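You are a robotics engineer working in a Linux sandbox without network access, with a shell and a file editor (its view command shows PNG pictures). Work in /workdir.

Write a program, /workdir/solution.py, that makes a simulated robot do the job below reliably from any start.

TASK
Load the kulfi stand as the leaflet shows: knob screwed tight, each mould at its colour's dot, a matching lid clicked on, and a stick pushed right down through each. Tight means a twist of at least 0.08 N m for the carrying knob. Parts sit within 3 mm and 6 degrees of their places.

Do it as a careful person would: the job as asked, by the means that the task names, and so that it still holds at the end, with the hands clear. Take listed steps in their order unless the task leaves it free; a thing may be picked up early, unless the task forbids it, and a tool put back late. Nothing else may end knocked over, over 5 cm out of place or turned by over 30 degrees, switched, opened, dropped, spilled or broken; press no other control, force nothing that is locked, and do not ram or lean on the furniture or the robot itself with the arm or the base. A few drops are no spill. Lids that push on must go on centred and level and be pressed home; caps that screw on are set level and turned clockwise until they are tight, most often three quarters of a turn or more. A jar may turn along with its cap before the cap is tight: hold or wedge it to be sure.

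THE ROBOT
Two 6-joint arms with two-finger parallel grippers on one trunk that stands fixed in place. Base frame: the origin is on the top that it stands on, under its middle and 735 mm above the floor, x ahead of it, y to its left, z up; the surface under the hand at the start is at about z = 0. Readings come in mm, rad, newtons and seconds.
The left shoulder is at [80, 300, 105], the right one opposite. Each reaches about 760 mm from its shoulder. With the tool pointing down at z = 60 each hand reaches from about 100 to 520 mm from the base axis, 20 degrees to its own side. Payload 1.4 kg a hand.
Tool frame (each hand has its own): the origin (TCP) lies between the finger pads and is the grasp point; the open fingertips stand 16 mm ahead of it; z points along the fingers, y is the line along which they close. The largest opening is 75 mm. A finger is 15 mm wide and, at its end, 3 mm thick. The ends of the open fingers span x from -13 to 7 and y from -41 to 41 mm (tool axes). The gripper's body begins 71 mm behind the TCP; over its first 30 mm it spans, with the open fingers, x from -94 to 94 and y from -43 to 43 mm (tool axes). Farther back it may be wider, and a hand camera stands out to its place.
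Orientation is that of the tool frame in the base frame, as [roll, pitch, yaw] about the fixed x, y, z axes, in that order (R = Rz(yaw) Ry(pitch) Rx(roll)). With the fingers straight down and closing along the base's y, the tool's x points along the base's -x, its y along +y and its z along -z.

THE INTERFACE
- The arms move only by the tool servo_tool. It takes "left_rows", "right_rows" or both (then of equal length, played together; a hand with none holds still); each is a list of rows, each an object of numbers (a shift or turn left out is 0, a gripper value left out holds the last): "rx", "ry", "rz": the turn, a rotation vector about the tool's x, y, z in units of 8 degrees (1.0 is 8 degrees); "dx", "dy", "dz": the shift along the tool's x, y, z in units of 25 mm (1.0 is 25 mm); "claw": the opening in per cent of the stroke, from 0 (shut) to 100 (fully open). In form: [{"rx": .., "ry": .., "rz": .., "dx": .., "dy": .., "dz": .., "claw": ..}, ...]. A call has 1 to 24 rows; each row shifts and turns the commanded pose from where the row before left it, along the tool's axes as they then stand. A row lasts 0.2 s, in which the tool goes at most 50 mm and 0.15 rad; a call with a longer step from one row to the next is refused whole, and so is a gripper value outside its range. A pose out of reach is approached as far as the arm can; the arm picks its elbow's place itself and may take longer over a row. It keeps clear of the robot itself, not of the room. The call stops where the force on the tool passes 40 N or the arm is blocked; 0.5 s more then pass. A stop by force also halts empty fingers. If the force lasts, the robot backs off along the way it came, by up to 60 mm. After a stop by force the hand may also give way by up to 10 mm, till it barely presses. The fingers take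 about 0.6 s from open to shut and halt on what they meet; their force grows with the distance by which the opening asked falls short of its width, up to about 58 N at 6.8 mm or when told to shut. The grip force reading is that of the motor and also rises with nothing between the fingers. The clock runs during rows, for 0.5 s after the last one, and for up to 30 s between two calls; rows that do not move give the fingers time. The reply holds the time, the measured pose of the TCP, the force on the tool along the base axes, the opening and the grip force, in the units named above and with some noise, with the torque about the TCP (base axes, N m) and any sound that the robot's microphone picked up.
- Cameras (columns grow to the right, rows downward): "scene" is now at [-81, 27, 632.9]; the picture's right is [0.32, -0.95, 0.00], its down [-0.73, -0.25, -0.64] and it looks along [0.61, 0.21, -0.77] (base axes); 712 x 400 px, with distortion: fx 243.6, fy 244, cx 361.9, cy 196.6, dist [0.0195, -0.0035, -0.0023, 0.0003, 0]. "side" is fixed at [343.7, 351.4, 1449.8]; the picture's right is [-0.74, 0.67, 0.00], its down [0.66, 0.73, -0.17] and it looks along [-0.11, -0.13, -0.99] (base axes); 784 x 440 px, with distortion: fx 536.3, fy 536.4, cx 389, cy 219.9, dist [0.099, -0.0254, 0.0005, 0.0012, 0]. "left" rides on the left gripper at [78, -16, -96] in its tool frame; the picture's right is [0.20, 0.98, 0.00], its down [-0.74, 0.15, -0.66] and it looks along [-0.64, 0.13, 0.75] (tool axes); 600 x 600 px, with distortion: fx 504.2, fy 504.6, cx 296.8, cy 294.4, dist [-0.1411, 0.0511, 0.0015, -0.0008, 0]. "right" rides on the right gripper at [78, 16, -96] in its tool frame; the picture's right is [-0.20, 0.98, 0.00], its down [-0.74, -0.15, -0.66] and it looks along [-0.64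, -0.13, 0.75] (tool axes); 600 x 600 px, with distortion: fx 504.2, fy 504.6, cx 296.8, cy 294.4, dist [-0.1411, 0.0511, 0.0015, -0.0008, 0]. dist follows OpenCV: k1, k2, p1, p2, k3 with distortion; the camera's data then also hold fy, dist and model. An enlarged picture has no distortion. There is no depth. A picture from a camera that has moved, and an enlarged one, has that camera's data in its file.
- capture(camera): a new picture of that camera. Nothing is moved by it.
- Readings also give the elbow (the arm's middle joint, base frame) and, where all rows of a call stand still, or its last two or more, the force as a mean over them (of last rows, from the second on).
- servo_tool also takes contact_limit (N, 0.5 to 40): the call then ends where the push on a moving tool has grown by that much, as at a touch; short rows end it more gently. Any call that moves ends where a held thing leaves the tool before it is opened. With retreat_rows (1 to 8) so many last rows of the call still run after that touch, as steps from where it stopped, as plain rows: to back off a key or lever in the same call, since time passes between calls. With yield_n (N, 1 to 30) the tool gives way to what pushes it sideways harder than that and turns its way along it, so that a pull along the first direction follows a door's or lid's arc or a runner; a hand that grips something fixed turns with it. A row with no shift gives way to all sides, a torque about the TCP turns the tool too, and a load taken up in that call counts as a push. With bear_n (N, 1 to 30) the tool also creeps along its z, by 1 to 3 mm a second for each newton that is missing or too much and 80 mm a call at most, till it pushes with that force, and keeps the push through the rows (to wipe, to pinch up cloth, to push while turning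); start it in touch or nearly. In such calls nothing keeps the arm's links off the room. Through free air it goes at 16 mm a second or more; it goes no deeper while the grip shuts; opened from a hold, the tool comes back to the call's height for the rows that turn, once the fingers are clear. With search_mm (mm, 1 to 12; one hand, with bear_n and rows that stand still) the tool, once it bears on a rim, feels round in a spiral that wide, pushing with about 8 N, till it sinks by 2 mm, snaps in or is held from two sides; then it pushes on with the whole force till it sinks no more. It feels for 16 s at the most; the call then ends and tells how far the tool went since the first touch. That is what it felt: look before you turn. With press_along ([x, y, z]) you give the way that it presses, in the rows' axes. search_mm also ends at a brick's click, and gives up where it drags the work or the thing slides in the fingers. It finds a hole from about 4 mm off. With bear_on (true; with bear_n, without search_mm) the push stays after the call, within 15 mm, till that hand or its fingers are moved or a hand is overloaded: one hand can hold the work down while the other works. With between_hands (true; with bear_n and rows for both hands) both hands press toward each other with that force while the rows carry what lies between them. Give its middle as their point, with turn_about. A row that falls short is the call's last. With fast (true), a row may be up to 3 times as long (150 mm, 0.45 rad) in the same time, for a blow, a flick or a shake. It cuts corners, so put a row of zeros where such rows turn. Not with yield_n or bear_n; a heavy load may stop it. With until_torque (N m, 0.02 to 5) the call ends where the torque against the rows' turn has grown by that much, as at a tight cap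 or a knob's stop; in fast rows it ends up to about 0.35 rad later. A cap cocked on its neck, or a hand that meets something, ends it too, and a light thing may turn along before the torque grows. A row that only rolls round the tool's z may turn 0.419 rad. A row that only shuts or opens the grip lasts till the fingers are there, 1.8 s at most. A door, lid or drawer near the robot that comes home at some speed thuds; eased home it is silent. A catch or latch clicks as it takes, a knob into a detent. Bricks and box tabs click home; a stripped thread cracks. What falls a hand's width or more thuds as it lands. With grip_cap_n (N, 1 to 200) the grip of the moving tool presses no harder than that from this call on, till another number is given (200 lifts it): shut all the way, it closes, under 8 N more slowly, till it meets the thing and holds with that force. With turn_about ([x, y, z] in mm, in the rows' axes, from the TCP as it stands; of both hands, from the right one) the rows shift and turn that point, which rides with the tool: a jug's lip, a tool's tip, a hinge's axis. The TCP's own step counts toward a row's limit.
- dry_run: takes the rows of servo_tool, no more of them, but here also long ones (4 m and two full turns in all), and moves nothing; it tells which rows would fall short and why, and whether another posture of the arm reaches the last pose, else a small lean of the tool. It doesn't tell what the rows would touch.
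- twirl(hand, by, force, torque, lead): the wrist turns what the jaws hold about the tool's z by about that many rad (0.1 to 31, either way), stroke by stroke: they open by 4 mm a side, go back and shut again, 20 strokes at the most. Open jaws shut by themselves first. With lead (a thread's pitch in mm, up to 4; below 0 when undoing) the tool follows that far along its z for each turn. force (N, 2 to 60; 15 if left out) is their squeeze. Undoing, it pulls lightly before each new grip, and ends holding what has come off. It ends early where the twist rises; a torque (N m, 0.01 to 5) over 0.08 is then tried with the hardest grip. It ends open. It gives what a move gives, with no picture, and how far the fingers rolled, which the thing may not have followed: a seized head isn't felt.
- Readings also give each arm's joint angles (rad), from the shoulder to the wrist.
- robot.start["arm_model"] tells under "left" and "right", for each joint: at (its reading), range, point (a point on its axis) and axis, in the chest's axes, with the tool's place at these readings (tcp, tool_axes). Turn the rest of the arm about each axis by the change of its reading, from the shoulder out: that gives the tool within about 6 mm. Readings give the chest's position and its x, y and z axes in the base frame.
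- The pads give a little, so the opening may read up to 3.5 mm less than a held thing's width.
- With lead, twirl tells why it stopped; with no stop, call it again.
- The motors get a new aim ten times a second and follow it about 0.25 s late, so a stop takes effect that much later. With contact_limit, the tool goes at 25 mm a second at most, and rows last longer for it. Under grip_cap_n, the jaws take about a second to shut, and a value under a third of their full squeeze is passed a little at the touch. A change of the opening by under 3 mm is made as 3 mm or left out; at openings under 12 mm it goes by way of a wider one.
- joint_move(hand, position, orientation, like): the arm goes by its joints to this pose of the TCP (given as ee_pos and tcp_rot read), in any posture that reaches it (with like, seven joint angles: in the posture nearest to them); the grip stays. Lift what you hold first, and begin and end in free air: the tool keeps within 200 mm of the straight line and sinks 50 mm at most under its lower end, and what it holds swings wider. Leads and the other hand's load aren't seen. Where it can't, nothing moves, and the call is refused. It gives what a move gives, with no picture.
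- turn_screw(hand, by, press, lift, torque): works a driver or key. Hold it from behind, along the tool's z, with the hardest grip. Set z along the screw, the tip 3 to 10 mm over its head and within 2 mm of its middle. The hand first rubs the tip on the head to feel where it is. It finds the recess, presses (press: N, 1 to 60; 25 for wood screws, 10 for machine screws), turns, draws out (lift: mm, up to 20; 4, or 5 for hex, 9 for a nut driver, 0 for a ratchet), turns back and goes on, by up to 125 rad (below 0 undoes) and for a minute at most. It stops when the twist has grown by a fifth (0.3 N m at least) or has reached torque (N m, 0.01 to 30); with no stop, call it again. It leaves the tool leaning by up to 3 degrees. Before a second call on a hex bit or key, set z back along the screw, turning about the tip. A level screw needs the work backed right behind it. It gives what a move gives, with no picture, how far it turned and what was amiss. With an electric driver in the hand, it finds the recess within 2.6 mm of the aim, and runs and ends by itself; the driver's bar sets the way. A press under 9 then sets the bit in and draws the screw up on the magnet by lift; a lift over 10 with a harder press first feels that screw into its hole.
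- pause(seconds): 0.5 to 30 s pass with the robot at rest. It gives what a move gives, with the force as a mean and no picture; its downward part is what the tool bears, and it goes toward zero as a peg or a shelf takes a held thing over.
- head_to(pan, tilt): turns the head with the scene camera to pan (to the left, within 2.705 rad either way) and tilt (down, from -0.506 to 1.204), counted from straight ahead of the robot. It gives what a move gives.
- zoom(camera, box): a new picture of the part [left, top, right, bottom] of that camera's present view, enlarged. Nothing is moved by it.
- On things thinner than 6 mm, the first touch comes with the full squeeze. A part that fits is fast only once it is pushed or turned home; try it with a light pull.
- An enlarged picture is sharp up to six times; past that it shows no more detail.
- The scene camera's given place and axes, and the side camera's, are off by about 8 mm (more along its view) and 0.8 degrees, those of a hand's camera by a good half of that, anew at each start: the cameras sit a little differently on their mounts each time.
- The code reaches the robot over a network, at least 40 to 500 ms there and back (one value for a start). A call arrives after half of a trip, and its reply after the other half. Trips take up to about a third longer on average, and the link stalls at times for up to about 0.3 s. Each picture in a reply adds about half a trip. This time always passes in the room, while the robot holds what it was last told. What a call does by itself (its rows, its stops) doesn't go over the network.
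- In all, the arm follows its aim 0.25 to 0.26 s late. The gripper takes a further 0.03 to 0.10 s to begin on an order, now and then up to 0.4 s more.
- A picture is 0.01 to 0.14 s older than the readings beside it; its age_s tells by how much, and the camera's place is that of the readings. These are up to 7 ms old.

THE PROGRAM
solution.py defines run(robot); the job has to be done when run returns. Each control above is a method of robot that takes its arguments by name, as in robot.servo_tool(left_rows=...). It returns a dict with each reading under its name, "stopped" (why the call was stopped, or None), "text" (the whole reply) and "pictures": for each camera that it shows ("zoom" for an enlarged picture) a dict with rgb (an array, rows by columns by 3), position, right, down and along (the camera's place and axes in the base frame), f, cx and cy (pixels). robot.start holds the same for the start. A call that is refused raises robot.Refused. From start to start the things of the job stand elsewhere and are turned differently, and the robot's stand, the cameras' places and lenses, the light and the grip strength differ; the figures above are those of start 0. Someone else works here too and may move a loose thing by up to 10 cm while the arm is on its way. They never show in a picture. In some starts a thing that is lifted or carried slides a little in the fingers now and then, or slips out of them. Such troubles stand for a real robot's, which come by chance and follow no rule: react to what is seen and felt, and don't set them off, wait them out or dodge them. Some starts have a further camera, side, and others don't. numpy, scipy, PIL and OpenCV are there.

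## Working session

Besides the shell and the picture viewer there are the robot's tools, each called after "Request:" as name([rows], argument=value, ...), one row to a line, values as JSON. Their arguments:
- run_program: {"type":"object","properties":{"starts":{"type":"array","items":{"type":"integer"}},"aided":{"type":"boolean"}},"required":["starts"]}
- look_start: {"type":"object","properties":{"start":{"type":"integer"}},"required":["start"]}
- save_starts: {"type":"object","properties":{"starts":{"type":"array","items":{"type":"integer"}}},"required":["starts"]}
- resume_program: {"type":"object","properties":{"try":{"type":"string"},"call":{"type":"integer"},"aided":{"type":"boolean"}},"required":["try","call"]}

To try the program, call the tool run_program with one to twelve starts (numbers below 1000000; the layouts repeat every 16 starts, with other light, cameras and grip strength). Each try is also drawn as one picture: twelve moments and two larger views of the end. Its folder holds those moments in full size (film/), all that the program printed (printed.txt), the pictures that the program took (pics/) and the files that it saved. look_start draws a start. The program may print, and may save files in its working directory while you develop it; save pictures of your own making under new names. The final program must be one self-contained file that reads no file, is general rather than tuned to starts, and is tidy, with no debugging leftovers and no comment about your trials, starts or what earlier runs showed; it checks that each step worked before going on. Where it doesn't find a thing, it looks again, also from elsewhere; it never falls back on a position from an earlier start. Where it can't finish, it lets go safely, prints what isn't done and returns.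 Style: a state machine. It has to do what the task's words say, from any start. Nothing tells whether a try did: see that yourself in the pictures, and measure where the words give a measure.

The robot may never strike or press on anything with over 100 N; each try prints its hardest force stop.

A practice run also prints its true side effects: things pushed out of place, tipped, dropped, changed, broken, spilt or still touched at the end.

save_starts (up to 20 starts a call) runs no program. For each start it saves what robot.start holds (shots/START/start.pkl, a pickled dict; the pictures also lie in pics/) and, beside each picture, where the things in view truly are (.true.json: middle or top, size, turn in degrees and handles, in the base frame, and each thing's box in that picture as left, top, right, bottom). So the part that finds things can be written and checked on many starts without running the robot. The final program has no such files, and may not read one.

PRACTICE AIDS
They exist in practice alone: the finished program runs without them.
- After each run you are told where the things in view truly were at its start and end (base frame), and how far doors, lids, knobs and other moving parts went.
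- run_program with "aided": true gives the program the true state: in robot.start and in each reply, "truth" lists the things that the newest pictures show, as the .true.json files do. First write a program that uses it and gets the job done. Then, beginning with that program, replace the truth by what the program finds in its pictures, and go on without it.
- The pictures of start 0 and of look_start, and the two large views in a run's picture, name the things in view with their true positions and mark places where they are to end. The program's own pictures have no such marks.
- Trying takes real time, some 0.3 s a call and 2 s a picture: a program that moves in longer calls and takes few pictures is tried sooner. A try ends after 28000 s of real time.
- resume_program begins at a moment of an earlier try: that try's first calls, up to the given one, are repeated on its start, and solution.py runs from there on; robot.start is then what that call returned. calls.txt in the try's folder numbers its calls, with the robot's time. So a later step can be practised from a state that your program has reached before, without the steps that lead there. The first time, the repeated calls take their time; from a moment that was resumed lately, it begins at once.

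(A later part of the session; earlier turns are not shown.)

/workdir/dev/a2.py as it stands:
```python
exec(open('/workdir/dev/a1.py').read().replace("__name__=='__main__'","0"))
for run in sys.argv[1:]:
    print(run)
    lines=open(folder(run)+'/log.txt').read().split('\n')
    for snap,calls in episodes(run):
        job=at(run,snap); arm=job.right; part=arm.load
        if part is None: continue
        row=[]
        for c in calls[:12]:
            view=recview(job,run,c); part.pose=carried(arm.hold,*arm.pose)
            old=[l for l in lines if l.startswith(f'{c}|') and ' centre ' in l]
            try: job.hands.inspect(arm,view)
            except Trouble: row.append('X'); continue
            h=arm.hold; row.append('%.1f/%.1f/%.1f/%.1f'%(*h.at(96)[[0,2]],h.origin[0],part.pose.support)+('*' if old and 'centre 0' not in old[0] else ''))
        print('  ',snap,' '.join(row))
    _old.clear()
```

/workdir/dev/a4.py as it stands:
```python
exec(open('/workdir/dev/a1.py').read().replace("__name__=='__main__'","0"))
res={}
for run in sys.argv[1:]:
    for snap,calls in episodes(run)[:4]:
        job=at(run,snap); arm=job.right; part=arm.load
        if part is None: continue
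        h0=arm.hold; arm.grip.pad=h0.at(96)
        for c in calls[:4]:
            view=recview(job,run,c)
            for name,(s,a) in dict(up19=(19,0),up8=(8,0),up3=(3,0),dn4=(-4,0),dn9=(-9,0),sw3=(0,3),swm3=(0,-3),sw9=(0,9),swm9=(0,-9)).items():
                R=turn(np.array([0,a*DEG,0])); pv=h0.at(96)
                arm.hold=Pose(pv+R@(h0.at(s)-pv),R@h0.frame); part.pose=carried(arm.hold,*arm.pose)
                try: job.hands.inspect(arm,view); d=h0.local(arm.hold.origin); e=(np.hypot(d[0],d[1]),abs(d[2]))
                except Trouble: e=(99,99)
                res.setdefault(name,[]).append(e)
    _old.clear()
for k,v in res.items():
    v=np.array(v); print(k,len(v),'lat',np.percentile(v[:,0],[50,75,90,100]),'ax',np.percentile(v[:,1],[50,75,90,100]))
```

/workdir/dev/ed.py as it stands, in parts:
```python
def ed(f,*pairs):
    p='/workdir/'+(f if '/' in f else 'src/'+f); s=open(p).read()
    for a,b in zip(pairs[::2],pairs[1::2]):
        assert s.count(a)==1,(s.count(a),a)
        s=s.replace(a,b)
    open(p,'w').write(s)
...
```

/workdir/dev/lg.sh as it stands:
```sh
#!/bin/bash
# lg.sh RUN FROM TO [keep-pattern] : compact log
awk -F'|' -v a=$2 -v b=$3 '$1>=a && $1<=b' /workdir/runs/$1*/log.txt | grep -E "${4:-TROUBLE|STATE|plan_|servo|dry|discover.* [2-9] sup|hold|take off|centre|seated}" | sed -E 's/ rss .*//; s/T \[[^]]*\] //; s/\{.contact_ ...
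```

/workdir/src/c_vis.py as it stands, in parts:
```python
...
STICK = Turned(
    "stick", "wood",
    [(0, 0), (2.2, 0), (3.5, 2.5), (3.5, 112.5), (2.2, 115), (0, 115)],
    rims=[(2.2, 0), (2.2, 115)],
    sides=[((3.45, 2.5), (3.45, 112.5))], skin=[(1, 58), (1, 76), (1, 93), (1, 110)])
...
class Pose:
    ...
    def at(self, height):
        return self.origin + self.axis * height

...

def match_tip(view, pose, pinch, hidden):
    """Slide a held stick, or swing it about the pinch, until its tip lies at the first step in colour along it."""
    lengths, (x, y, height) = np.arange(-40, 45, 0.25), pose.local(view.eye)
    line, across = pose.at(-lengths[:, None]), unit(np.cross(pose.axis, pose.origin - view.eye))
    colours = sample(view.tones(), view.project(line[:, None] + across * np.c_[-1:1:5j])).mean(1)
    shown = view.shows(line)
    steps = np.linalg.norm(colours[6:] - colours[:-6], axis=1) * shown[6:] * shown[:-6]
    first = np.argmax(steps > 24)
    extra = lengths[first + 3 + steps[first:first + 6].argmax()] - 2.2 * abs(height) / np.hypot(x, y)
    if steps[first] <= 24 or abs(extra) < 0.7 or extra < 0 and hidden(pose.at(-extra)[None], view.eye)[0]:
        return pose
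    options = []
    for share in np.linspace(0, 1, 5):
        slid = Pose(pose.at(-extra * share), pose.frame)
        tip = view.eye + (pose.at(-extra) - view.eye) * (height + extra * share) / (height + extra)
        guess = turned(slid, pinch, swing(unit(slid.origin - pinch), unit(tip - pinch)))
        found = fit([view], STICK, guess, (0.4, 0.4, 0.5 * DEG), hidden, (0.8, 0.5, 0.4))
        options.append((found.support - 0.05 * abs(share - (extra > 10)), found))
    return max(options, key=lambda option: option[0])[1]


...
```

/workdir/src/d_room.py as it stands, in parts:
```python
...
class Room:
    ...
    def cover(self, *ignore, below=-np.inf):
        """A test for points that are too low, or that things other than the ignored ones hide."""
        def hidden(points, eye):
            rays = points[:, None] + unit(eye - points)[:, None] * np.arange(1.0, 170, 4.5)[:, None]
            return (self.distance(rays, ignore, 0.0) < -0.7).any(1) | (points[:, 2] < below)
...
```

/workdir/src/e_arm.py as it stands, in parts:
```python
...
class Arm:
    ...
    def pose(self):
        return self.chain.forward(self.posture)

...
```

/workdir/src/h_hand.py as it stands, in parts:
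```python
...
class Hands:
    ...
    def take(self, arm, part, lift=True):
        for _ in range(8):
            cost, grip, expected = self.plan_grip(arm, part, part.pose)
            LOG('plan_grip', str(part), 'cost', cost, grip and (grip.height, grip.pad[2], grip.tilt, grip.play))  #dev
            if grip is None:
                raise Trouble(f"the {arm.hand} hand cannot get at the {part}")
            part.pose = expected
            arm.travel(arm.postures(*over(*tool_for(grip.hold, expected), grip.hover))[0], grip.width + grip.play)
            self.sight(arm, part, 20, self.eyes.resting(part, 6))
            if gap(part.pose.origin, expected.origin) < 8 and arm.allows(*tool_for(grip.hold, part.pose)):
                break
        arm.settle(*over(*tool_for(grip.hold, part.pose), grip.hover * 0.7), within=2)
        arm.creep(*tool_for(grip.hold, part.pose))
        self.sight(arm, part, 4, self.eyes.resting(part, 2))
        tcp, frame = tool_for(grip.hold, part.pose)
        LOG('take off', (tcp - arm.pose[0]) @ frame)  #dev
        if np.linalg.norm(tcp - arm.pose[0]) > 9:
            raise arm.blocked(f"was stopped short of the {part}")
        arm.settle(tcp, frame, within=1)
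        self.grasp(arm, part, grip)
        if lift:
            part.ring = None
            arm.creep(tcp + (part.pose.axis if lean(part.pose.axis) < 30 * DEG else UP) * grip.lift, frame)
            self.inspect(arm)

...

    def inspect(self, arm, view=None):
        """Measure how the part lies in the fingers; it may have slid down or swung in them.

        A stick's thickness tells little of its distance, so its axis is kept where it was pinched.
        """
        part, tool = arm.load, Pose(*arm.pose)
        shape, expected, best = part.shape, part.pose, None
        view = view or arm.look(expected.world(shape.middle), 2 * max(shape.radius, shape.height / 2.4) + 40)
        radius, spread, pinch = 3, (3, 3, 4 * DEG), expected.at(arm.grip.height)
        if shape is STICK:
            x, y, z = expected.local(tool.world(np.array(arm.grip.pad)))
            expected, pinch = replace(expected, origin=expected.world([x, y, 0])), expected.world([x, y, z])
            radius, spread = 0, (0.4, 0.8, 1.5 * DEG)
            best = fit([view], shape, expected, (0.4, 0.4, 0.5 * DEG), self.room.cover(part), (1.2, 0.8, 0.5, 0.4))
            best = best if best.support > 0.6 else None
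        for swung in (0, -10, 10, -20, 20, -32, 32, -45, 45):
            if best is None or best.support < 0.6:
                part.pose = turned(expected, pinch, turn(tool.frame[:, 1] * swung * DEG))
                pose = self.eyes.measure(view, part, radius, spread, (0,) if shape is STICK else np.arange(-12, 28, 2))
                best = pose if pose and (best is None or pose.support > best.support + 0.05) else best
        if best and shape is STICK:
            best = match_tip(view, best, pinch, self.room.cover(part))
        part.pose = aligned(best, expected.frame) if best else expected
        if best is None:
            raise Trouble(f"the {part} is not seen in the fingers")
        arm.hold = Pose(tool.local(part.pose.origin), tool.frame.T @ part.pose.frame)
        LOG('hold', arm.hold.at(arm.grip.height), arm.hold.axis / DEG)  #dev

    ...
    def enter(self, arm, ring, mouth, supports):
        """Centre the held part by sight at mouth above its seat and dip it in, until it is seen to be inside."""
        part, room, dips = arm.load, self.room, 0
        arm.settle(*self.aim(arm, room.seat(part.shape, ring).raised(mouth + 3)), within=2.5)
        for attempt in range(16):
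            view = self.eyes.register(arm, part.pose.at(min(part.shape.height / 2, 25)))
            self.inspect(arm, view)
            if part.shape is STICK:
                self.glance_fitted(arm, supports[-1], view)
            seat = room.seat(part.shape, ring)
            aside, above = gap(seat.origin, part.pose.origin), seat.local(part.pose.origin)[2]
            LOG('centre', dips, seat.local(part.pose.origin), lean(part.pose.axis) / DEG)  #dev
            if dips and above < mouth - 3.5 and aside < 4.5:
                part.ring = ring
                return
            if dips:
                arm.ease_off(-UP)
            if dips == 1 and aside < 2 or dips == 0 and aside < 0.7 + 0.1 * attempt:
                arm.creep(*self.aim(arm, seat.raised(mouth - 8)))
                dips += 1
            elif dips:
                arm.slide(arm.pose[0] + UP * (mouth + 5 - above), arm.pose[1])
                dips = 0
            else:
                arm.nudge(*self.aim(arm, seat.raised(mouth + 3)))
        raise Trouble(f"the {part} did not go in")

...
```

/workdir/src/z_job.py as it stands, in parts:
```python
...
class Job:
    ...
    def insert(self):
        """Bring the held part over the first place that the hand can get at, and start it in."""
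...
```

View /tmp/a.png

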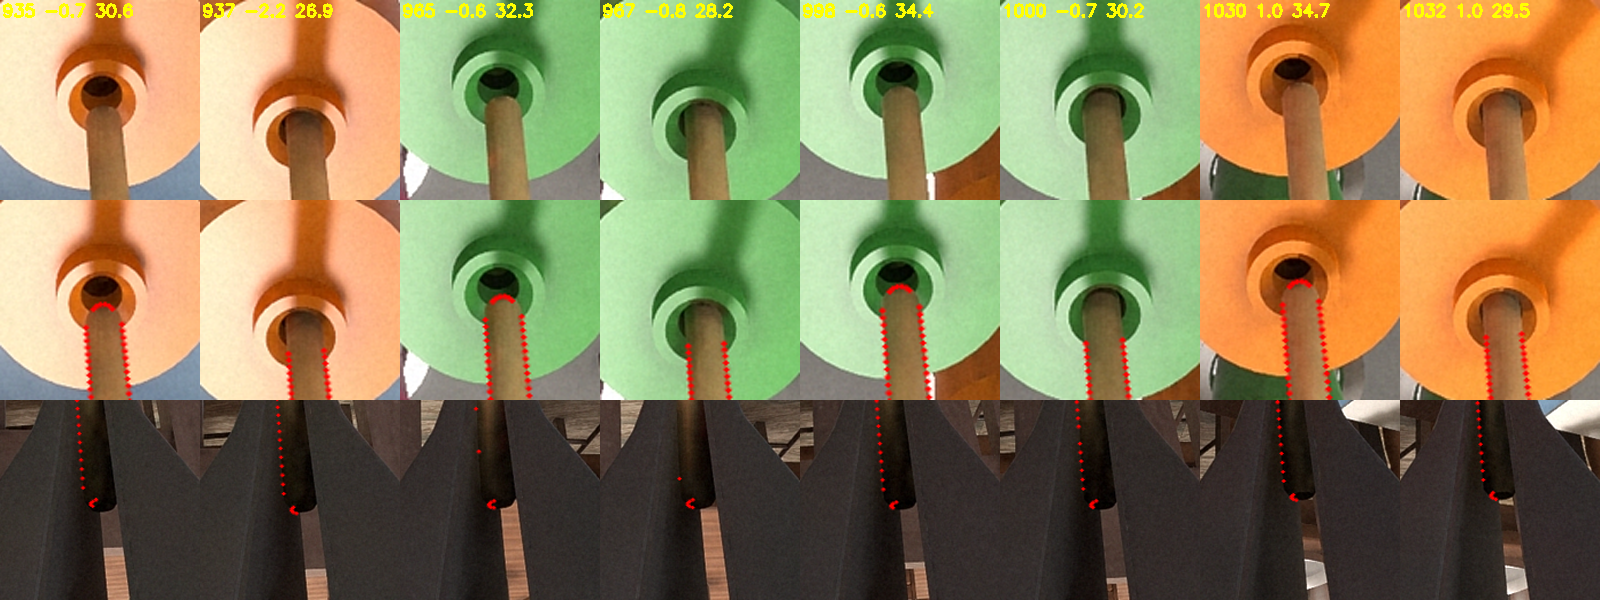

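```bash
cd /workdir; python3 - <<'EOF'
import sys; sys.path.insert(0,'dev')
from ed import *
ed('src/c_vis.py','''def match_tip(view, pose, pinch, hidden):
    """Slide a held stick, or swing it about the pinch, until its tip lies at the first step in colour along it."""
''','''def match_tip(view, pose, pinch, hidden, touched):
    """Slide a held stick, or swing it about the pinch, until its tip lies at the first step in colour along it.

    The two look much alike, but a stick slides only downward and swings only where it has touched something.
    """
''',
'''extra < 0 and hidden(pose.at(-extra)[None], view.eye)[0]:''','''-12 < extra < 0 and hidden(pose.origin[None], view.eye)[0]:''',
'''(share - (extra > 10))''','''(share - (extra > (10 if touched else 2)))''')
ed('src/h_hand.py','def inspect(self, arm, view=None):','def inspect(self, arm, view=None, touched=False):',
'self.room.cover(part))\n        part.pose = aligned','self.room.cover(part), touched)\n        part.pose = aligned',
'''* grip.lift, frame)
            self.inspect(arm)''','''* grip.lift, frame)
            self.inspect(arm, touched=True)''',
'''            self.inspect(arm, view)
            if part.shape is STICK:''','''            self.inspect(arm, view, touched=attempt > 0)
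            if part.shape is STICK:''')
ed('dev/a2.py','job.hands.inspect(arm,view)','job.hands.inspect(arm,view,c==snap)')
EOF
python3 dev/a2.py 031_start87 030_start72 031_start93 | cut -c1-200;  python3 dev/a4.py 031_start82 031_start88
```

```text
031_start87
   873 -2.5/-1.3/29.2/0.9 -2.5/-1.4/29.2/0.9 -2.5/-1.5/29.3/0.8 -2.6/-1.5/29.4/0.8 -2.5/-1.6/29.3/0.8 -2.5/-1.6/29.3/0.8 -2.5/-1.6/29.3/0.8 -2.5/-1.6/29.3/0.8 -2.6/-1.6/29.4/0.8 -2.6/-1.6/29.4/0.8 -2.
   923 -2.0/-0.8/30.7/0.8 -2.4/-0.8/30.4/0.9 -2.4/-0.8/30.6/0.9 -2.2/-0.8/30.6/0.9 -2.2/-0.7/30.7/0.9 -2.2/-0.7/30.6/0.9 -2.3/-0.7/30.6/0.9*
   954 -2.2/-0.3/32.2/0.9 -2.2/-0.5/32.4/0.9 -2.2/-0.5/32.5/1.0 -2.2/-0.6/32.3/0.9 -2.2/-0.6/32.3/0.9 -2.2/-0.7/32.4/0.9*
   986 -2.4/-0.6/34.4/0.8 -2.3/-0.7/34.5/0.9 -2.3/-0.7/34.5/0.9 -2.3/-0.7/34.4/0.9 -2.3/-0.7/34.6/0.9 -2.3/-0.6/34.4/0.9 -2.3/-0.6/34.4/0.9*
   1019 -1.6/1.2/34.5/0.9 -1.7/1.1/35.0/0.9 -1.6/1.0/34.8/0.9 -1.6/1.0/34.7/0.9 -1.6/1.0/34.7/0.9 -1.6/1.0/34.7/0.9*
   1050 -2.1/0.2/31.1/0.9 -2.1/0.1/31.0/1.0 -2.0/0.1/31.0/0.9 -2.1/0.1/31.0/0.8 -2.0/0.0/31.1/0.9*
030_start72
   874 -1.5/1.3/33.2/0.9 -1.4/1.3/33.2/0.9 -1.4/1.3/33.3/0.9 -1.4/1.3/33.4/0.9 -1.4/1.3/33.4/0.9 -1.4/1.3/33.3/0.9 -1.4/1.3/33.3/0.9 -1.4/1.3/33.2/0.9*
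   912 -1.3/1.6/32.4/0.9 -1.3/1.6/32.4/0.9 -1.4/1.7/32.4/0.9 -1.3/1.7/32.3/0.9 -1.3/1.7/32.2/0.9 -1.4/1.7/32.2/0.9 -1.3/1.8/32.2/0.9*
   943 -2.1/0.2/32.1/0.8 -2.0/0.1/32.4/0.9 -2.0/0.0/32.5/0.9 -2.0/-0.0/32.5/0.9 -2.0/-0.1/32.5/0.9 -2.1/-0.2/32.6/0.9*
   973 -1.8/0.9/32.3/0.9 -1.7/0.9/32.4/0.9 -1.7/0.8/32.4/0.9 -1.7/0.8/32.4/0.9 -1.7/0.8/32.4/0.9 -1.7/0.8/32.4/0.9 -1.7/0.8/32.4/0.9 -1.7/0.9/32.5/0.9*
   1009 -1.8/0.4/32.4/0.9 -1.9/0.3/32.5/1.0 -1.9/0.2/32.7/1.0 -1.9/0.1/32.6/0.9 -1.9/0.1/32.6/0.9 -1.9/0.1/32.6/1.0 -1.9/0.1/32.6/0.9 -1.9/0.1/32.7/1.0 -1.9/0.1/32.7/0.9 -1.9/0.0/32.6/1.0 -1.9/0.0/32.
   1052 -2.4/-0.9/30.1/0.9 -2.4/-1.0/29.9/0.9 -2.4/-1.0/29.7/0.9 -2.4/-1.0/29.8/0.9 -2.4/-1.0/29.8/0.9 -2.4/-1.1/29.9/0.8*
031_start93
   911 -1.2/1.8/33.2/0.9 -1.2/1.8/33.3/0.8 -1.2/1.9/33.3/0.9 -1.2/1.9/33.4/0.9 -1.2/1.9/33.4/0.9 -1.2/1.9/33.3/0.8 -1.1/1.9/33.6/0.9 -1.1/1.9/33.5/0.8*
   945 -0.9/4.8/29.2/0.9 -0.4/4.6/29.4/0.8 -0.4/4.6/29.5/0.8 -0.4/4.6/29.6/0.8 -0.4/4.6/29.6/0.8 -0.4/4.6/29.5/0.8 -0.4/4.6/29.5/0.8 -0.4/4.6/29.5/0.8 -0.4/4.6/29.5/0.8 -0.4/4.6/29.5/0.8*
   986 -1.7/0.9/31.9/0.9 -1.8/0.9/31.8/0.9 -1.8/1.0/32.1/0.8 -1.8/1.0/32.1/0.9 -1.8/1.0/32.1/0.9 -1.8/1.0/32.0/0.8 -1.8/1.1/32.2/0.8*
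   1023 -1.3/1.5/33.1/0.9 -1.3/1.5/33.1/0.9 -1.3/1.6/33.4/0.9 -1.3/1.6/33.4/0.8 -1.3/1.6/33.3/0.9 -1.3/1.6/33.3/0.8*
   1054 -1.9/-0.0/33.9/0.9 -1.9/-0.1/34.0/0.8 -1.9/0.0/34.2/0.6 -1.8/0.1/34.0/0.7 -2.0/-0.0/34.1/0.7 -1.9/-0.1/34.3/0.7*
   1087 -1.6/0.6/32.9/0.9 -1.6/0.6/32.9/0.9 -1.6/0.6/33.1/0.8 -1.6/0.6/33.1/0.8 -1.6/0.7/33.1/0.9 -1.6/0.6/33.0/0.8 -1.6/0.6/33.0/0.8 -1.6/0.6/32.9/0.8 -1.6/0.6/32.9/0.8 -1.6/0.6/33.0/0.8*
up19 32 lat [0.35 0.42 3.45 3.67] ax [0.58 1.06 4.19 4.56]
up8 32 lat [0.34 0.41 0.52 1.68] ax [0.38 0.58 0.8  1.53]
up3 32 lat [0.4  0.59 0.73 1.96] ax [0.45 0.6  0.76 2.62]
dn4 32 lat [2.19 2.72 2.83 2.97] ax [3.95 4.   4.01 4.08]
dn9 32 lat [0.44 5.06 6.23 6.57] ax [8.93 9.   9.01 9.02]
sw3 32 lat [0.4  0.5  0.68 4.89] ax [0.12 0.19 0.24 0.26]
swm3 32 lat [5.14 5.23 5.3  5.32] ax [7.18 7.67 7.96 8.74]
sw9 32 lat [0.5  0.86 1.18 1.61] ax [0.19 0.27 0.34 0.71]
swm9 32 lat [ 0.65  0.84  1.97 31.6 ] ax [ 0.15  0.24  0.59 12.82]
```

```bash
cd /workdir; dev/lg.sh 031_start80 255 296 '' 170| cut -c1-170; sed -n 290,322p src/e_arm.py
```

```text
255|569 servo l 8 [95.4, 416.3, 102.5] F [-3.7, 3.4, -0.9] o 49.9 0.2 
256|571 servo l 4 [90.0, 501.3, 96.8] F [0.6, -6.2, -3.1] o 49.9 0.1 
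257|576 servo l 20 [95.9, 448.4, 64.3] F [0.0, 5.8, 2.1] o 49.9 0.1 
259|576 dry_r l 3 None F None T None o None None left hand would fall short: row 3 (row 3: the arm would meet the robot's body; short by 11.0 mm and 0.0 rad; no clear pos
259|576 plan_grip orange mould cost 421.79 (81, 0, -54, 8)
260|580 servo l 1 [96.6, 443.5, 61.3] F [1.2, -1.8, -0.4] o 49.9 0.1 
262|580 dry_r l 1 None F None T None o None None left hand would fall short: row 1 (row 1: the arm would meet the robot's body; short by 11.0 mm and 0.0 rad; no clear pos
262|580 plan_grip orange mould cost 431.99 (81, 0, -42, 16)
263|584 servo l 4 [101.7, 453.1, 61.9] F [1.8, -3.5, -0.5] o 58.1 0.1 
265|584 dry_r l 3 None F None T None o None None every row is in reach
266|587 servo l 3 [99.6, 451.1, 53.0] F [0.9, -0.2, 1.4] o 58.1 0.1 
267|589 servo l 7 c22 [96.9, 443.7, 28.1] F [0.3, 1.3, 2.4] o 57.9 0.1 
268|589 take off [2.84 0.01 2.54]
268|589 TROUBLE the left arm cannot reach
268|589 STATE recover
269|593 servo l 11 c22 [95.3, 443.0, 72.8] F [1.5, -2.2, -1.8] o 58.1 0.1 
270|596 servo l 11 [231.9, 416.8, 199.8] F [0.3, 3.0, -0.9] o 58.1 0.1 
271|596 STATE check
272|600 servo r 11 [263.7, -135.1, 214.2] F [0.7, -3.3, -1.8] o 74.6 0.1 
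274|604 servo r 9 [241.2, -168.8, 215.5] F [-0.2, 1.5, 2.1] o 74.6 0.1 
276|607 servo r 9 [281.3, -166.8, 212.5] F [-0.9, 0.5, 0.2] o 74.6 0.0 
277|607 STATE choose
277|607 STATE fetch
278|613 servo r 19 [230.8, -421.5, 205.8] F [1.4, -0.3, 3.2] o 74.6 0.1 
278|613 plan_grip orange mould cost 430.7 (81, 0, -48, 16)
279|618 servo l 12 [101.8, 459.4, 65.3] F [1.3, -2.6, 0.5] o 58.1 0.1 
281|618 dry_r l 3 None F None T None o None None every row is in reach
282|621 servo l 4 [99.6, 448.9, 49.9] F [-0.3, 2.0, 0.4] o 58.1 0.2 
283|624 servo l 7 c22 [97.4, 443.6, 27.9] F [-1.3, 2.2, 4.5] o 57.9 0.0 
284|624 take off [2.78 0.23 3.15]
285|626 servo l 1 [96.0, 443.8, 27.6] F [-0.3, -1.6, 7.0] o 57.9 0.1 
286|627 servo l 1 [96.4, 443.9, 27.6] F [-1.7, 0.0, 11.2] o 57.6 0.0 
287|628 servo l 1 [96.4, 443.9, 27.5] F [-3.2, 2.7, 14.2] o 57.6 0.0 
288|629 servo l 1 [96.3, 443.9, 27.2] F [-4.1, 3.0, 17.5] o 57.6 0.1 
289|630 servo l 1 [96.3, 443.8, 27.3] F [-3.6, 2.8, 18.4] o 57.6 0.0 
290|631 servo l 1 [96.3, 443.8, 27.3] F [-3.5, 1.7, 17.9] o 57.6 0.0 left hand out of reach, approached as far as the arm can: row 1 (row 1: the arm would meet the robot'
290|631 TROUBLE the left arm comes too near the robot itself
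290|631 STATE recover
291|635 servo l 13 c22 [97.7, 438.0, 69.0] F [1.2, -0.2, -0.8] o 58.1 0.1 
292|638 servo l 11 [231.2, 417.9, 199.8] F [-0.4, 0.2, -1.3] o 58.1 0.1 
293|638 STATE check
294|642 servo r 11 [264.7, -134.1, 213.9] F [0.0, -4.2, -4.0] o 74.6 0.0 
296|646 servo r 9 [243.2, -168.9, 212.9] F [-0.2, 1.7, 1.0] o 74.6 0.1 
        for via in self.route(goal, max(self.opening, opening or 0)):
            rows = self.rows([via], 22 if self.load else 32)
            if opening:
                rows[0]["claw"] = 100 * opening / self.STROKE
            if self.servo(rows):
                raise self.blocked("was stopped on its way")

    def slide(self, tcp, frame, step=15.0, arc=0.12, **options):
        """Go straight to a pose; returns why the move was stopped, or None."""
        here, axes = self.pose
        rotation = Rotation.from_matrix(frame @ axes.T).as_rotvec()
        shares = np.linspace(0, 1, 7 + int(np.linalg.norm(rotation) / 0.1))[1:, None]
        line, slack = self.postures(here + shares * (tcp - here), turn(shares * rotation) @ axes)
        if slack.min() == -np.inf:
            raise Trouble(f"the {self.hand} arm cannot reach")
        return self.servo(self.rows(line, step, arc), **options)

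    def creep(self, tcp, frame, touch=22):
        """Go slowly to a pose unless something is in the way; returns how far it fell short.

        Friction in the joints can pass for a touch, so a stop counts only when it recurs.
        """
        for attempt in range(4):
            before = self.pose[0]
            stopped = self.slide(tcp, frame, 5.0, contact_limit=touch)
            if not stopped or (attempt and np.linalg.norm(self.pose[0] - before) < 1.5):
                break
        return float(np.linalg.norm(tcp - self.pose[0]))

    def settle(self, tcp, frame, within=0.7):
        """Go to a pose near by, and correct what the soft joints leave of the way."""
        tip = self.hold.origin if self.load else np.array([0, 0, 12.0])
        goal, slack = self.postures(tcp, frame)
```

```bash
cd /workdir; dev/lg.sh 031_start80 283 330 'settle|servo|TROUBLE|plan_|take off|hold|see orange' 150 | cut -c1-150; cat > dev/b1.py <<'EOF'
import glob,re,numpy as np
seqs=[]
for f in sorted(glob.glob('/workdir/runs/03[01]_start*/log.txt')):
    cur=[];last=None
    for l in open(f):
        if ' settle [' in l:
            n=int(l.split('|')[0]); v=[float(x) for x in re.findall(r'-?\d+\.?\d*(?:e-?\d+)?',l.split('settle')[1])]
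            if last is None or n>last+1 or n==last: cur=[]; seqs.append((f[-20:-8],n,cur))
            cur.append(v); last=n
import collections
print(sorted(collections.Counter(len(s[2]) for s in seqs).items()))
for f,n,s in seqs:
    if len(s)>=6: print(f,n,' '.join('%.1f/%.1f/%.1f'%(np.hypot(v[0],v[1]),v[2],v[3]) for v in s))
EOF
python3 dev/b1.py | head -70
```

```text
283|624 servo l 7 c22 [97.4, 443.6, 27.9] F [-1.3, 2.2, 4.5] o 57.9 0.0 
284|624 see orange mould True sup 0.84 [170.47 413.12 16.03] lean 83.46 d [0.03 0.09 0.77]
284|624 take off [2.78 0.23 3.15]
284|624 settle [-0.78 -1.14 -3.84] 2.24
285|626 servo l 1 [96.0, 443.8, 27.6] F [-0.3, -1.6, 7.0] o 57.9 0.1 
285|626 settle [ 0.58 -1.34 -3.42] 1.03
286|627 servo l 1 [96.4, 443.9, 27.6] F [-1.7, 0.0, 11.2] o 57.6 0.0 
286|627 settle [ 0.26 -1.38 -3.42] 0.46
287|628 servo l 1 [96.4, 443.9, 27.5] F [-3.2, 2.7, 14.2] o 57.6 0.0 
287|628 settle [ 0.24 -1.37 -3.33] 0.43
288|629 servo l 1 [96.3, 443.9, 27.2] F [-4.1, 3.0, 17.5] o 57.6 0.1 
288|629 settle [ 0.36 -1.36 -3.03] 0.31
289|630 servo l 1 [96.3, 443.8, 27.3] F [-3.6, 2.8, 18.4] o 57.6 0.0 
289|630 settle [ 0.36 -1.26 -3.13] 0.31
290|631 servo l 1 [96.3, 443.8, 27.3] F [-3.5, 1.7, 17.9] o 57.6 0.0 left hand out of reach, approached as far as the arm can: row 1 (row 1: the arm w
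290|631 TROUBLE the left arm comes too near the robot itself
291|635 servo l 13 c22 [97.7, 438.0, 69.0] F [1.2, -0.2, -0.8] o 58.1 0.1 
292|638 servo l 11 [231.2, 417.9, 199.8] F [-0.4, 0.2, -1.3] o 58.1 0.1 
294|642 servo r 11 [264.7, -134.1, 213.9] F [0.0, -4.2, -4.0] o 74.6 0.0 
296|646 servo r 9 [243.2, -168.9, 212.9] F [-0.2, 1.7, 1.0] o 74.6 0.1 
298|649 servo r 9 [281.6, -166.3, 214.0] F [-2.4, 0.9, -2.4] o 74.6 0.0 
300|655 servo r 19 [231.4, -420.7, 203.3] F [2.5, 0.3, 1.2] o 74.6 0.0 
300|655 plan_grip pink mould cost 1.86 (81, 0, 20, 16)
301|657 servo l 4 [286.4, 426.6, 137.1] F [0.0, 0.4, 2.6] o 58.1 0.0 
303|657 settle [ 1.63 -2.84 -18.18] 2.62
304|660 servo l 4 [289.4, 424.4, 119.1] F [-1.5, -0.3, 1.1] o 58.1 0.1 
304|660 settle [-1.52 -0.01 0.12] 0.41
305|662 servo l 7 c22 [287.8, 424.5, 90.9] F [0.7, 0.5, 1.5] o 58.1 0.1 
306|662 take off [-0.82 -0.25 -0.41]
306|662 settle [0.71 0.08 0.64] 0.2
307|665 servo l 1 {'grip_cap_n': 30} [287.2, 425.0, 88.5] F [-0.3, 0.2, -0.1] o 40.9 28.3 
308|668 servo l 12 c22 [289.0, 424.7, 139.8] F [-1.3, 0.1, -2.1] o 40.9 28.3 
309|668 hold [-3.97 0.55 -2.16] [-19.19 0.64 -53.98]
309|668 plan_rest 0 13.78
310|674 servo l 21 [157.3, 73.2, 95.0] F [2.6, -0.2, 2.7] o 40.9 28.6 
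311|674 hold [-5.84 0.19 -1.27] [-18.66 0.67 -54.17]
311|674 settle [ -2.61 1.94 -12.72] 0.31
312|676 servo l 3 [154.6, 76.0, 81.8] F [-0.1, -0.8, -0.3] o 40.9 28.4 
312|676 settle [ 0.33 -1.8 0.69] 0.42
313|677 servo l 1 [154.7, 75.6, 82.0] F [-0.4, 0.1, -0.8] o 40.9 28.6 
313|677 settle [ 0.54 -1.2 0.5 ] 0.24
314|679 servo l 3 c22 [155.9, 73.8, 78.1] F [0.6, -5.1, 4.8] o 40.9 28.7 
315|680 servo l 1 [156.3, 74.0, 78.1] F [0.1, -1.8, 0.8] o 53.9 0.1 
316|683 servo l 9 c22 [156.7, 72.5, 115.8] F [0.1, 1.4, -1.7] o 53.9 0.0 
318|688 servo l 16 [232.3, 421.3, 200.4] F [5.3, 0.9, 5.2] o 53.9 0.2 
318|688 plan_grip pink mould cost 14.56 (81, 0, 20, 16)
319|693 servo r 20 [166.5, 63.6, 119.1] F [-1.1, -4.7, -2.0] o 56.5 0.1 
321|693 settle [-5.77 8.31 -8.29] 0.87
322|696 servo r 3 [161.2, 72.4, 111.9] F [2.2, 2.1, 2.9] o 56.5 0.1 
322|696 settle [-1.07 -0.72 -0.93] 0.12
323|699 servo r 7 c22 [160.8, 72.0, 82.5] F [-0.2, 0.7, 0.1] o 56.5 0.1 
324|699 take off [-0.35 0.16 -0.5 ]
324|699 settle [-0.09 0.17 0.58] 0.14
325|702 servo r 1 {'grip_cap_n': 30} [160.6, 71.8, 82.1] F [2.4, 5.9, 2.2] o 40.9 28.4 
326|705 servo r 12 c22 [161.3, 71.6, 129.4] F [0.0, -1.6, -1.9] o 40.9 28.1 
327|705 hold [-2.89 -0.16 -1.21] [-19.48 -0.82 -53.88]
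328|709 servo r 10 [305.7, -51.6, 155.8] F [-0.3, 0.4, -2.2] o 40.9 28.2 
329|711 servo r 4 [339.0, -107.8, 148.0] F [7.4, 5.3, 4.0] o 40.9 28.3 
330|711 hold [-3.08 -1.16 -0.93] [-19.32 -0.7 -53.93]
330|711 settle [-0.64 1.63 -4.94] 0.36
[(1, 236), (2, 1099), (3, 498), (4, 134), (5, 50), (6, 25), (7, 21)]
/030_start65 128 1.3/-0.2/1.5 1.5/-0.4/1.1 1.6/0.7/0.4 1.9/-0.2/0.1 1.5/-0.2/0.2 1.4/0.1/0.2 1.4/0.2/0.3
/030_start65 150 1.8/-0.6/0.7 1.1/-0.3/0.8 1.4/0.2/0.6 1.2/-0.7/0.2 1.1/-0.8/0.2 0.9/-0.5/0.1 0.8/0.9/0.3
/030_start65 188 1.5/0.9/0.7 1.4/0.9/0.6 1.4/-0.4/0.7 0.8/-0.6/0.2 0.9/-0.6/0.4 0.5/-0.5/0.3
/030_start65 200 2.1/0.6/1.0 1.3/-0.3/0.8 1.0/0.0/0.2 1.1/0.0/0.2 1.1/-0.1/0.2 0.3/-0.0/0.3
/030_start67 787 1.4/-3.0/0.9 1.5/-3.0/0.9 2.2/-2.5/0.8 2.2/-2.1/0.7 2.2/-2.1/0.7 2.2/-2.1/0.6 2.2/-1.8/0.6
/030_start69 165 2.6/0.6/1.4 1.6/-0.1/0.6 1.4/0.3/0.2 1.2/0.3/0.1 0.8/-0.3/0.1 1.0/-0.2/0.2 0.9/0.3/0.1
/030_start69 329 2.4/0.7/0.4 1.6/1.2/0.1 1.4/0.4/0.2 1.0/0.4/0.1 1.0/-0.2/0.2 0.8/-0.1/0.3
/030_start69 355 1.5/1.3/0.3 1.3/1.6/0.4 1.1/2.0/0.1 1.4/-0.5/0.1 1.5/-0.5/0.1 0.4/0.2/0.3
/030_start70 143 0.1/-0.1/1.9 2.0/-0.2/1.1 0.9/0.9/0.3 0.9/0.5/0.2 1.7/0.0/0.2 0.4/0.2/0.2
/030_start70 154 0.4/0.6/1.5 1.2/0.4/0.7 0.9/0.3/0.3 1.4/-0.1/0.2 1.1/-0.2/0.2 0.9/-0.1/0.1 0.7/-0.4/0.2
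/030_start70 241 2.5/0.2/0.4 1.6/0.8/0.3 1.3/1.4/0.1 1.1/0.6/0.2 2.1/-1.1/0.3 1.6/-1.3/0.4 0.2/-0.1/0.3
/030_start70 417 1.8/-1.3/0.2 1.5/2.2/0.3 1.5/2.1/0.3 1.9/-1.2/0.3 1.1/-1.1/0.4 0.4/0.1/0.1
/030_start72 137 1.5/1.4/0.6 0.9/1.1/0.5 1.1/-1.1/0.5 1.4/-1.1/0.5 1.2/0.2/0.2 1.5/0.4/0.6 1.5/0.4/0.4
/030_start72 368 1.3/-3.9/0.1 1.2/0.3/0.3 0.9/0.1/0.3 0.8/0.5/0.2 0.8/0.5/0.2 0.4/0.2/0.2
/030_start72 671 1.1/-2.5/0.3 1.1/-2.5/0.3 1.1/-2.2/0.4 1.2/-2.1/0.4 1.7/-1.4/0.8 1.3/-1.9/0.3 1.5/-1.9/0.3
/030_start73 228 1.1/-1.8/0.9 1.1/0.4/0.3 1.0/0.1/0.5 1.2/-0.1/0.4 1.1/-0.1/0.3 1.3/-0.5/0.4 1.3/-0.5/0.5
/030_start74 220 2.2/-0.5/0.9 3.1/2.2/0.8 1.7/0.3/0.3 1.6/-0.1/0.3 1.7/-1.6/0.6 0.4/-0.5/0.3
/030_start78 208 1.4/0.0/1.4 2.3/0.4/0.7 1.0/1.1/0.3 1.2/-0.4/0.4 0.7/-0.6/0.1 0.8/-0.6/0.1 0.3/-0.1/0.1
/030_start78 473 2.2/-3.5/0.5 0.8/2.1/0.2 0.8/2.0/0.2 1.4/-1.3/0.3 1.4/-1.2/0.1 0.6/-0.5/0.1
/030_start79 447 2.5/-0.3/0.4 1.3/3.9/0.4 0.5/2.1/0.2 1.4/0.7/0.1 1.4/0.2/0.3 0.5/-0.7/0.3
/030_start79 562 1.6/-1.1/0.1 1.1/0.7/0.1 1.1/0.6/0.1 1.1/0.6/0.1 1.0/0.5/0.1 1.3/0.4/0.1 1.1/1.5/0.3
/031_start80 89 2.0/-0.4/0.3 1.0/-0.2/0.4 1.3/-1.8/0.6 2.1/-0.2/0.4 1.2/-0.3/0.2 0.8/-0.3/0.2
/031_start80 140 1.6/0.5/1.0 0.8/-0.3/0.9 0.9/-0.3/0.8 1.1/0.5/0.5 1.0/0.3/0.5 0.5/0.2/0.3
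/031_start80 158 1.7/-0.5/1.4 1.0/0.5/0.7 1.4/-0.4/0.6 1.0/-0.0/0.6 0.7/0.1/0.3 0.4/0.5/0.3
/031_start80 177 1.1/1.2/1.4 1.2/0.1/0.9 0.7/-0.4/0.4 1.0/-0.5/0.4 0.7/-0.5/0.6 1.6/0.5/0.6 0.5/0.5/0.4
/031_start80 206 1.0/1.6/2.0 1.0/-0.4/1.0 1.2/0.7/0.5 0.7/0.1/0.3 0.8/0.2/0.3 0.9/0.1/0.3 0.5/0.5/0.3
/031_start80 284 1.4/-3.8/2.2 1.5/-3.4/1.0 1.4/-3.4/0.5 1.4/-3.3/0.4 1.4/-3.0/0.3 1.3/-3.1/0.3
/031_start80 726 0.6/-5.2/0.4 0.8/-4.7/0.5 1.6/1.5/0.3 1.6/1.3/0.3 1.5/1.3/0.2 1.3/1.3/0.2 1.5/1.3/0.4
/031_start81 126 1.6/0.9/2.6 0.9/-0.6/1.0 0.8/-0.2/0.2 1.1/0.4/0.3 1.1/0.2/0.3 0.6/-0.0/0.3
/031_start82 196 1.0/-1.1/1.3 0.3/-1.5/0.8 1.0/-1.0/0.5 1.0/0.3/0.2 0.8/0.4/0.2 0.1/0.2/0.2
/031_start82 208 2.7/-1.7/0.4 1.0/-0.6/0.6 1.8/-0.7/0.1 1.1/-0.2/0.2 0.7/0.3/0.2 0.6/0.3/0.2
/031_start82 228 0.5/-3.1/2.4 3.4/0.0/0.6 1.4/0.2/0.4 1.8/-0.4/0.1 1.8/0.2/0.2 1.3/0.4/0.2 0.5/0.8/0.3
/031_start84 137 1.4/-0.4/1.2 1.6/-0.4/0.9 0.9/-0.5/0.5 1.0/-0.3/0.2 0.7/-0.2/0.2 0.4/0.4/0.3
/031_start84 223 2.9/-0.4/2.8 2.3/0.3/1.1 1.1/0.5/0.3 0.8/0.2/0.4 1.4/0.1/0.3 0.7/-0.2/0.4 0.3/-0.3/0.4
/031_start87 122 3.3/0.3/0.6 0.9/-0.6/0.7 1.2/-0.7/0.1 0.8/-0.7/0.1 1.0/-0.5/0.1 0.7/0.9/0.3 0.5/0.9/0.3
/031_start87 185 2.2/2.9/0.9 2.7/0.7/0.8 1.5/-0.7/0.3 0.8/-0.8/0.3 1.0/-0.5/0.6 2.1/-0.2/0.5 0.4/0.7/0.2
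/031_start87 256 1.2/-5.7/0.4 1.6/1.1/0.4 2.1/1.4/0.1 1.7/0.8/0.2 1.5/0.6/0.2 0.6/0.8/0.4
/031_start87 611 3.7/-1.7/0.4 1.3/1.4/0.3 2.0/1.7/0.4 1.0/0.9/0.2 1.0/0.1/0.2 1.0/-0.0/0.2 1.1/-0.6/0.2
/031_start88 177 2.4/-0.5/1.1 1.1/-0.1/1.0 0.9/0.4/0.1 1.0/0.4/0.1 0.9/0.3/0.1 0.4/0.2/0.2
/031_start88 727 1.5/-2.2/0.7 1.6/-2.0/0.5 1.6/-1.9/0.4 1.4/-1.9/0.5 1.6/-1.8/0.5 1.5/-1.7/0.3 1.7/-1.7/0.3
/031_start91 150 1.9/0.7/0.7 1.6/1.0/0.8 1.5/0.2/0.2 1.1/0.3/0.2 1.4/-0.1/0.1 0.5/-0.9/0.4
/031_start92 123 3.4/0.4/0.9 1.5/-0.4/0.6 1.6/-0.1/0.2 1.7/0.6/0.2 0.7/0.4/0.3 0.3/-0.2/0.2
/031_start92 158 1.6/-1.1/1.7 1.5/-1.2/1.2 1.5/0.3/0.3 0.9/0.8/0.3 0.9/1.2/0.3 0.4/-0.2/0.1
/031_start93 115 4.1/0.4/2.8 1.6/0.8/0.4 1.1/0.3/0.3 1.1/-0.6/0.2 0.8/-0.6/0.2 0.6/-0.4/0.1
/031_start93 187 3.0/0.1/2.8 1.6/-0.1/1.1 1.7/-0.1/0.5 1.6/0.3/0.1 1.1/0.9/0.4 0.7/-0.1/0.3 1.8/0.1/0.1
/031_start93 201 1.1/-0.2/2.0 1.3/-0.2/0.8 1.7/0.2/0.2 1.7/0.5/0.3 1.3/0.0/0.2 0.7/0.0/0.2
```

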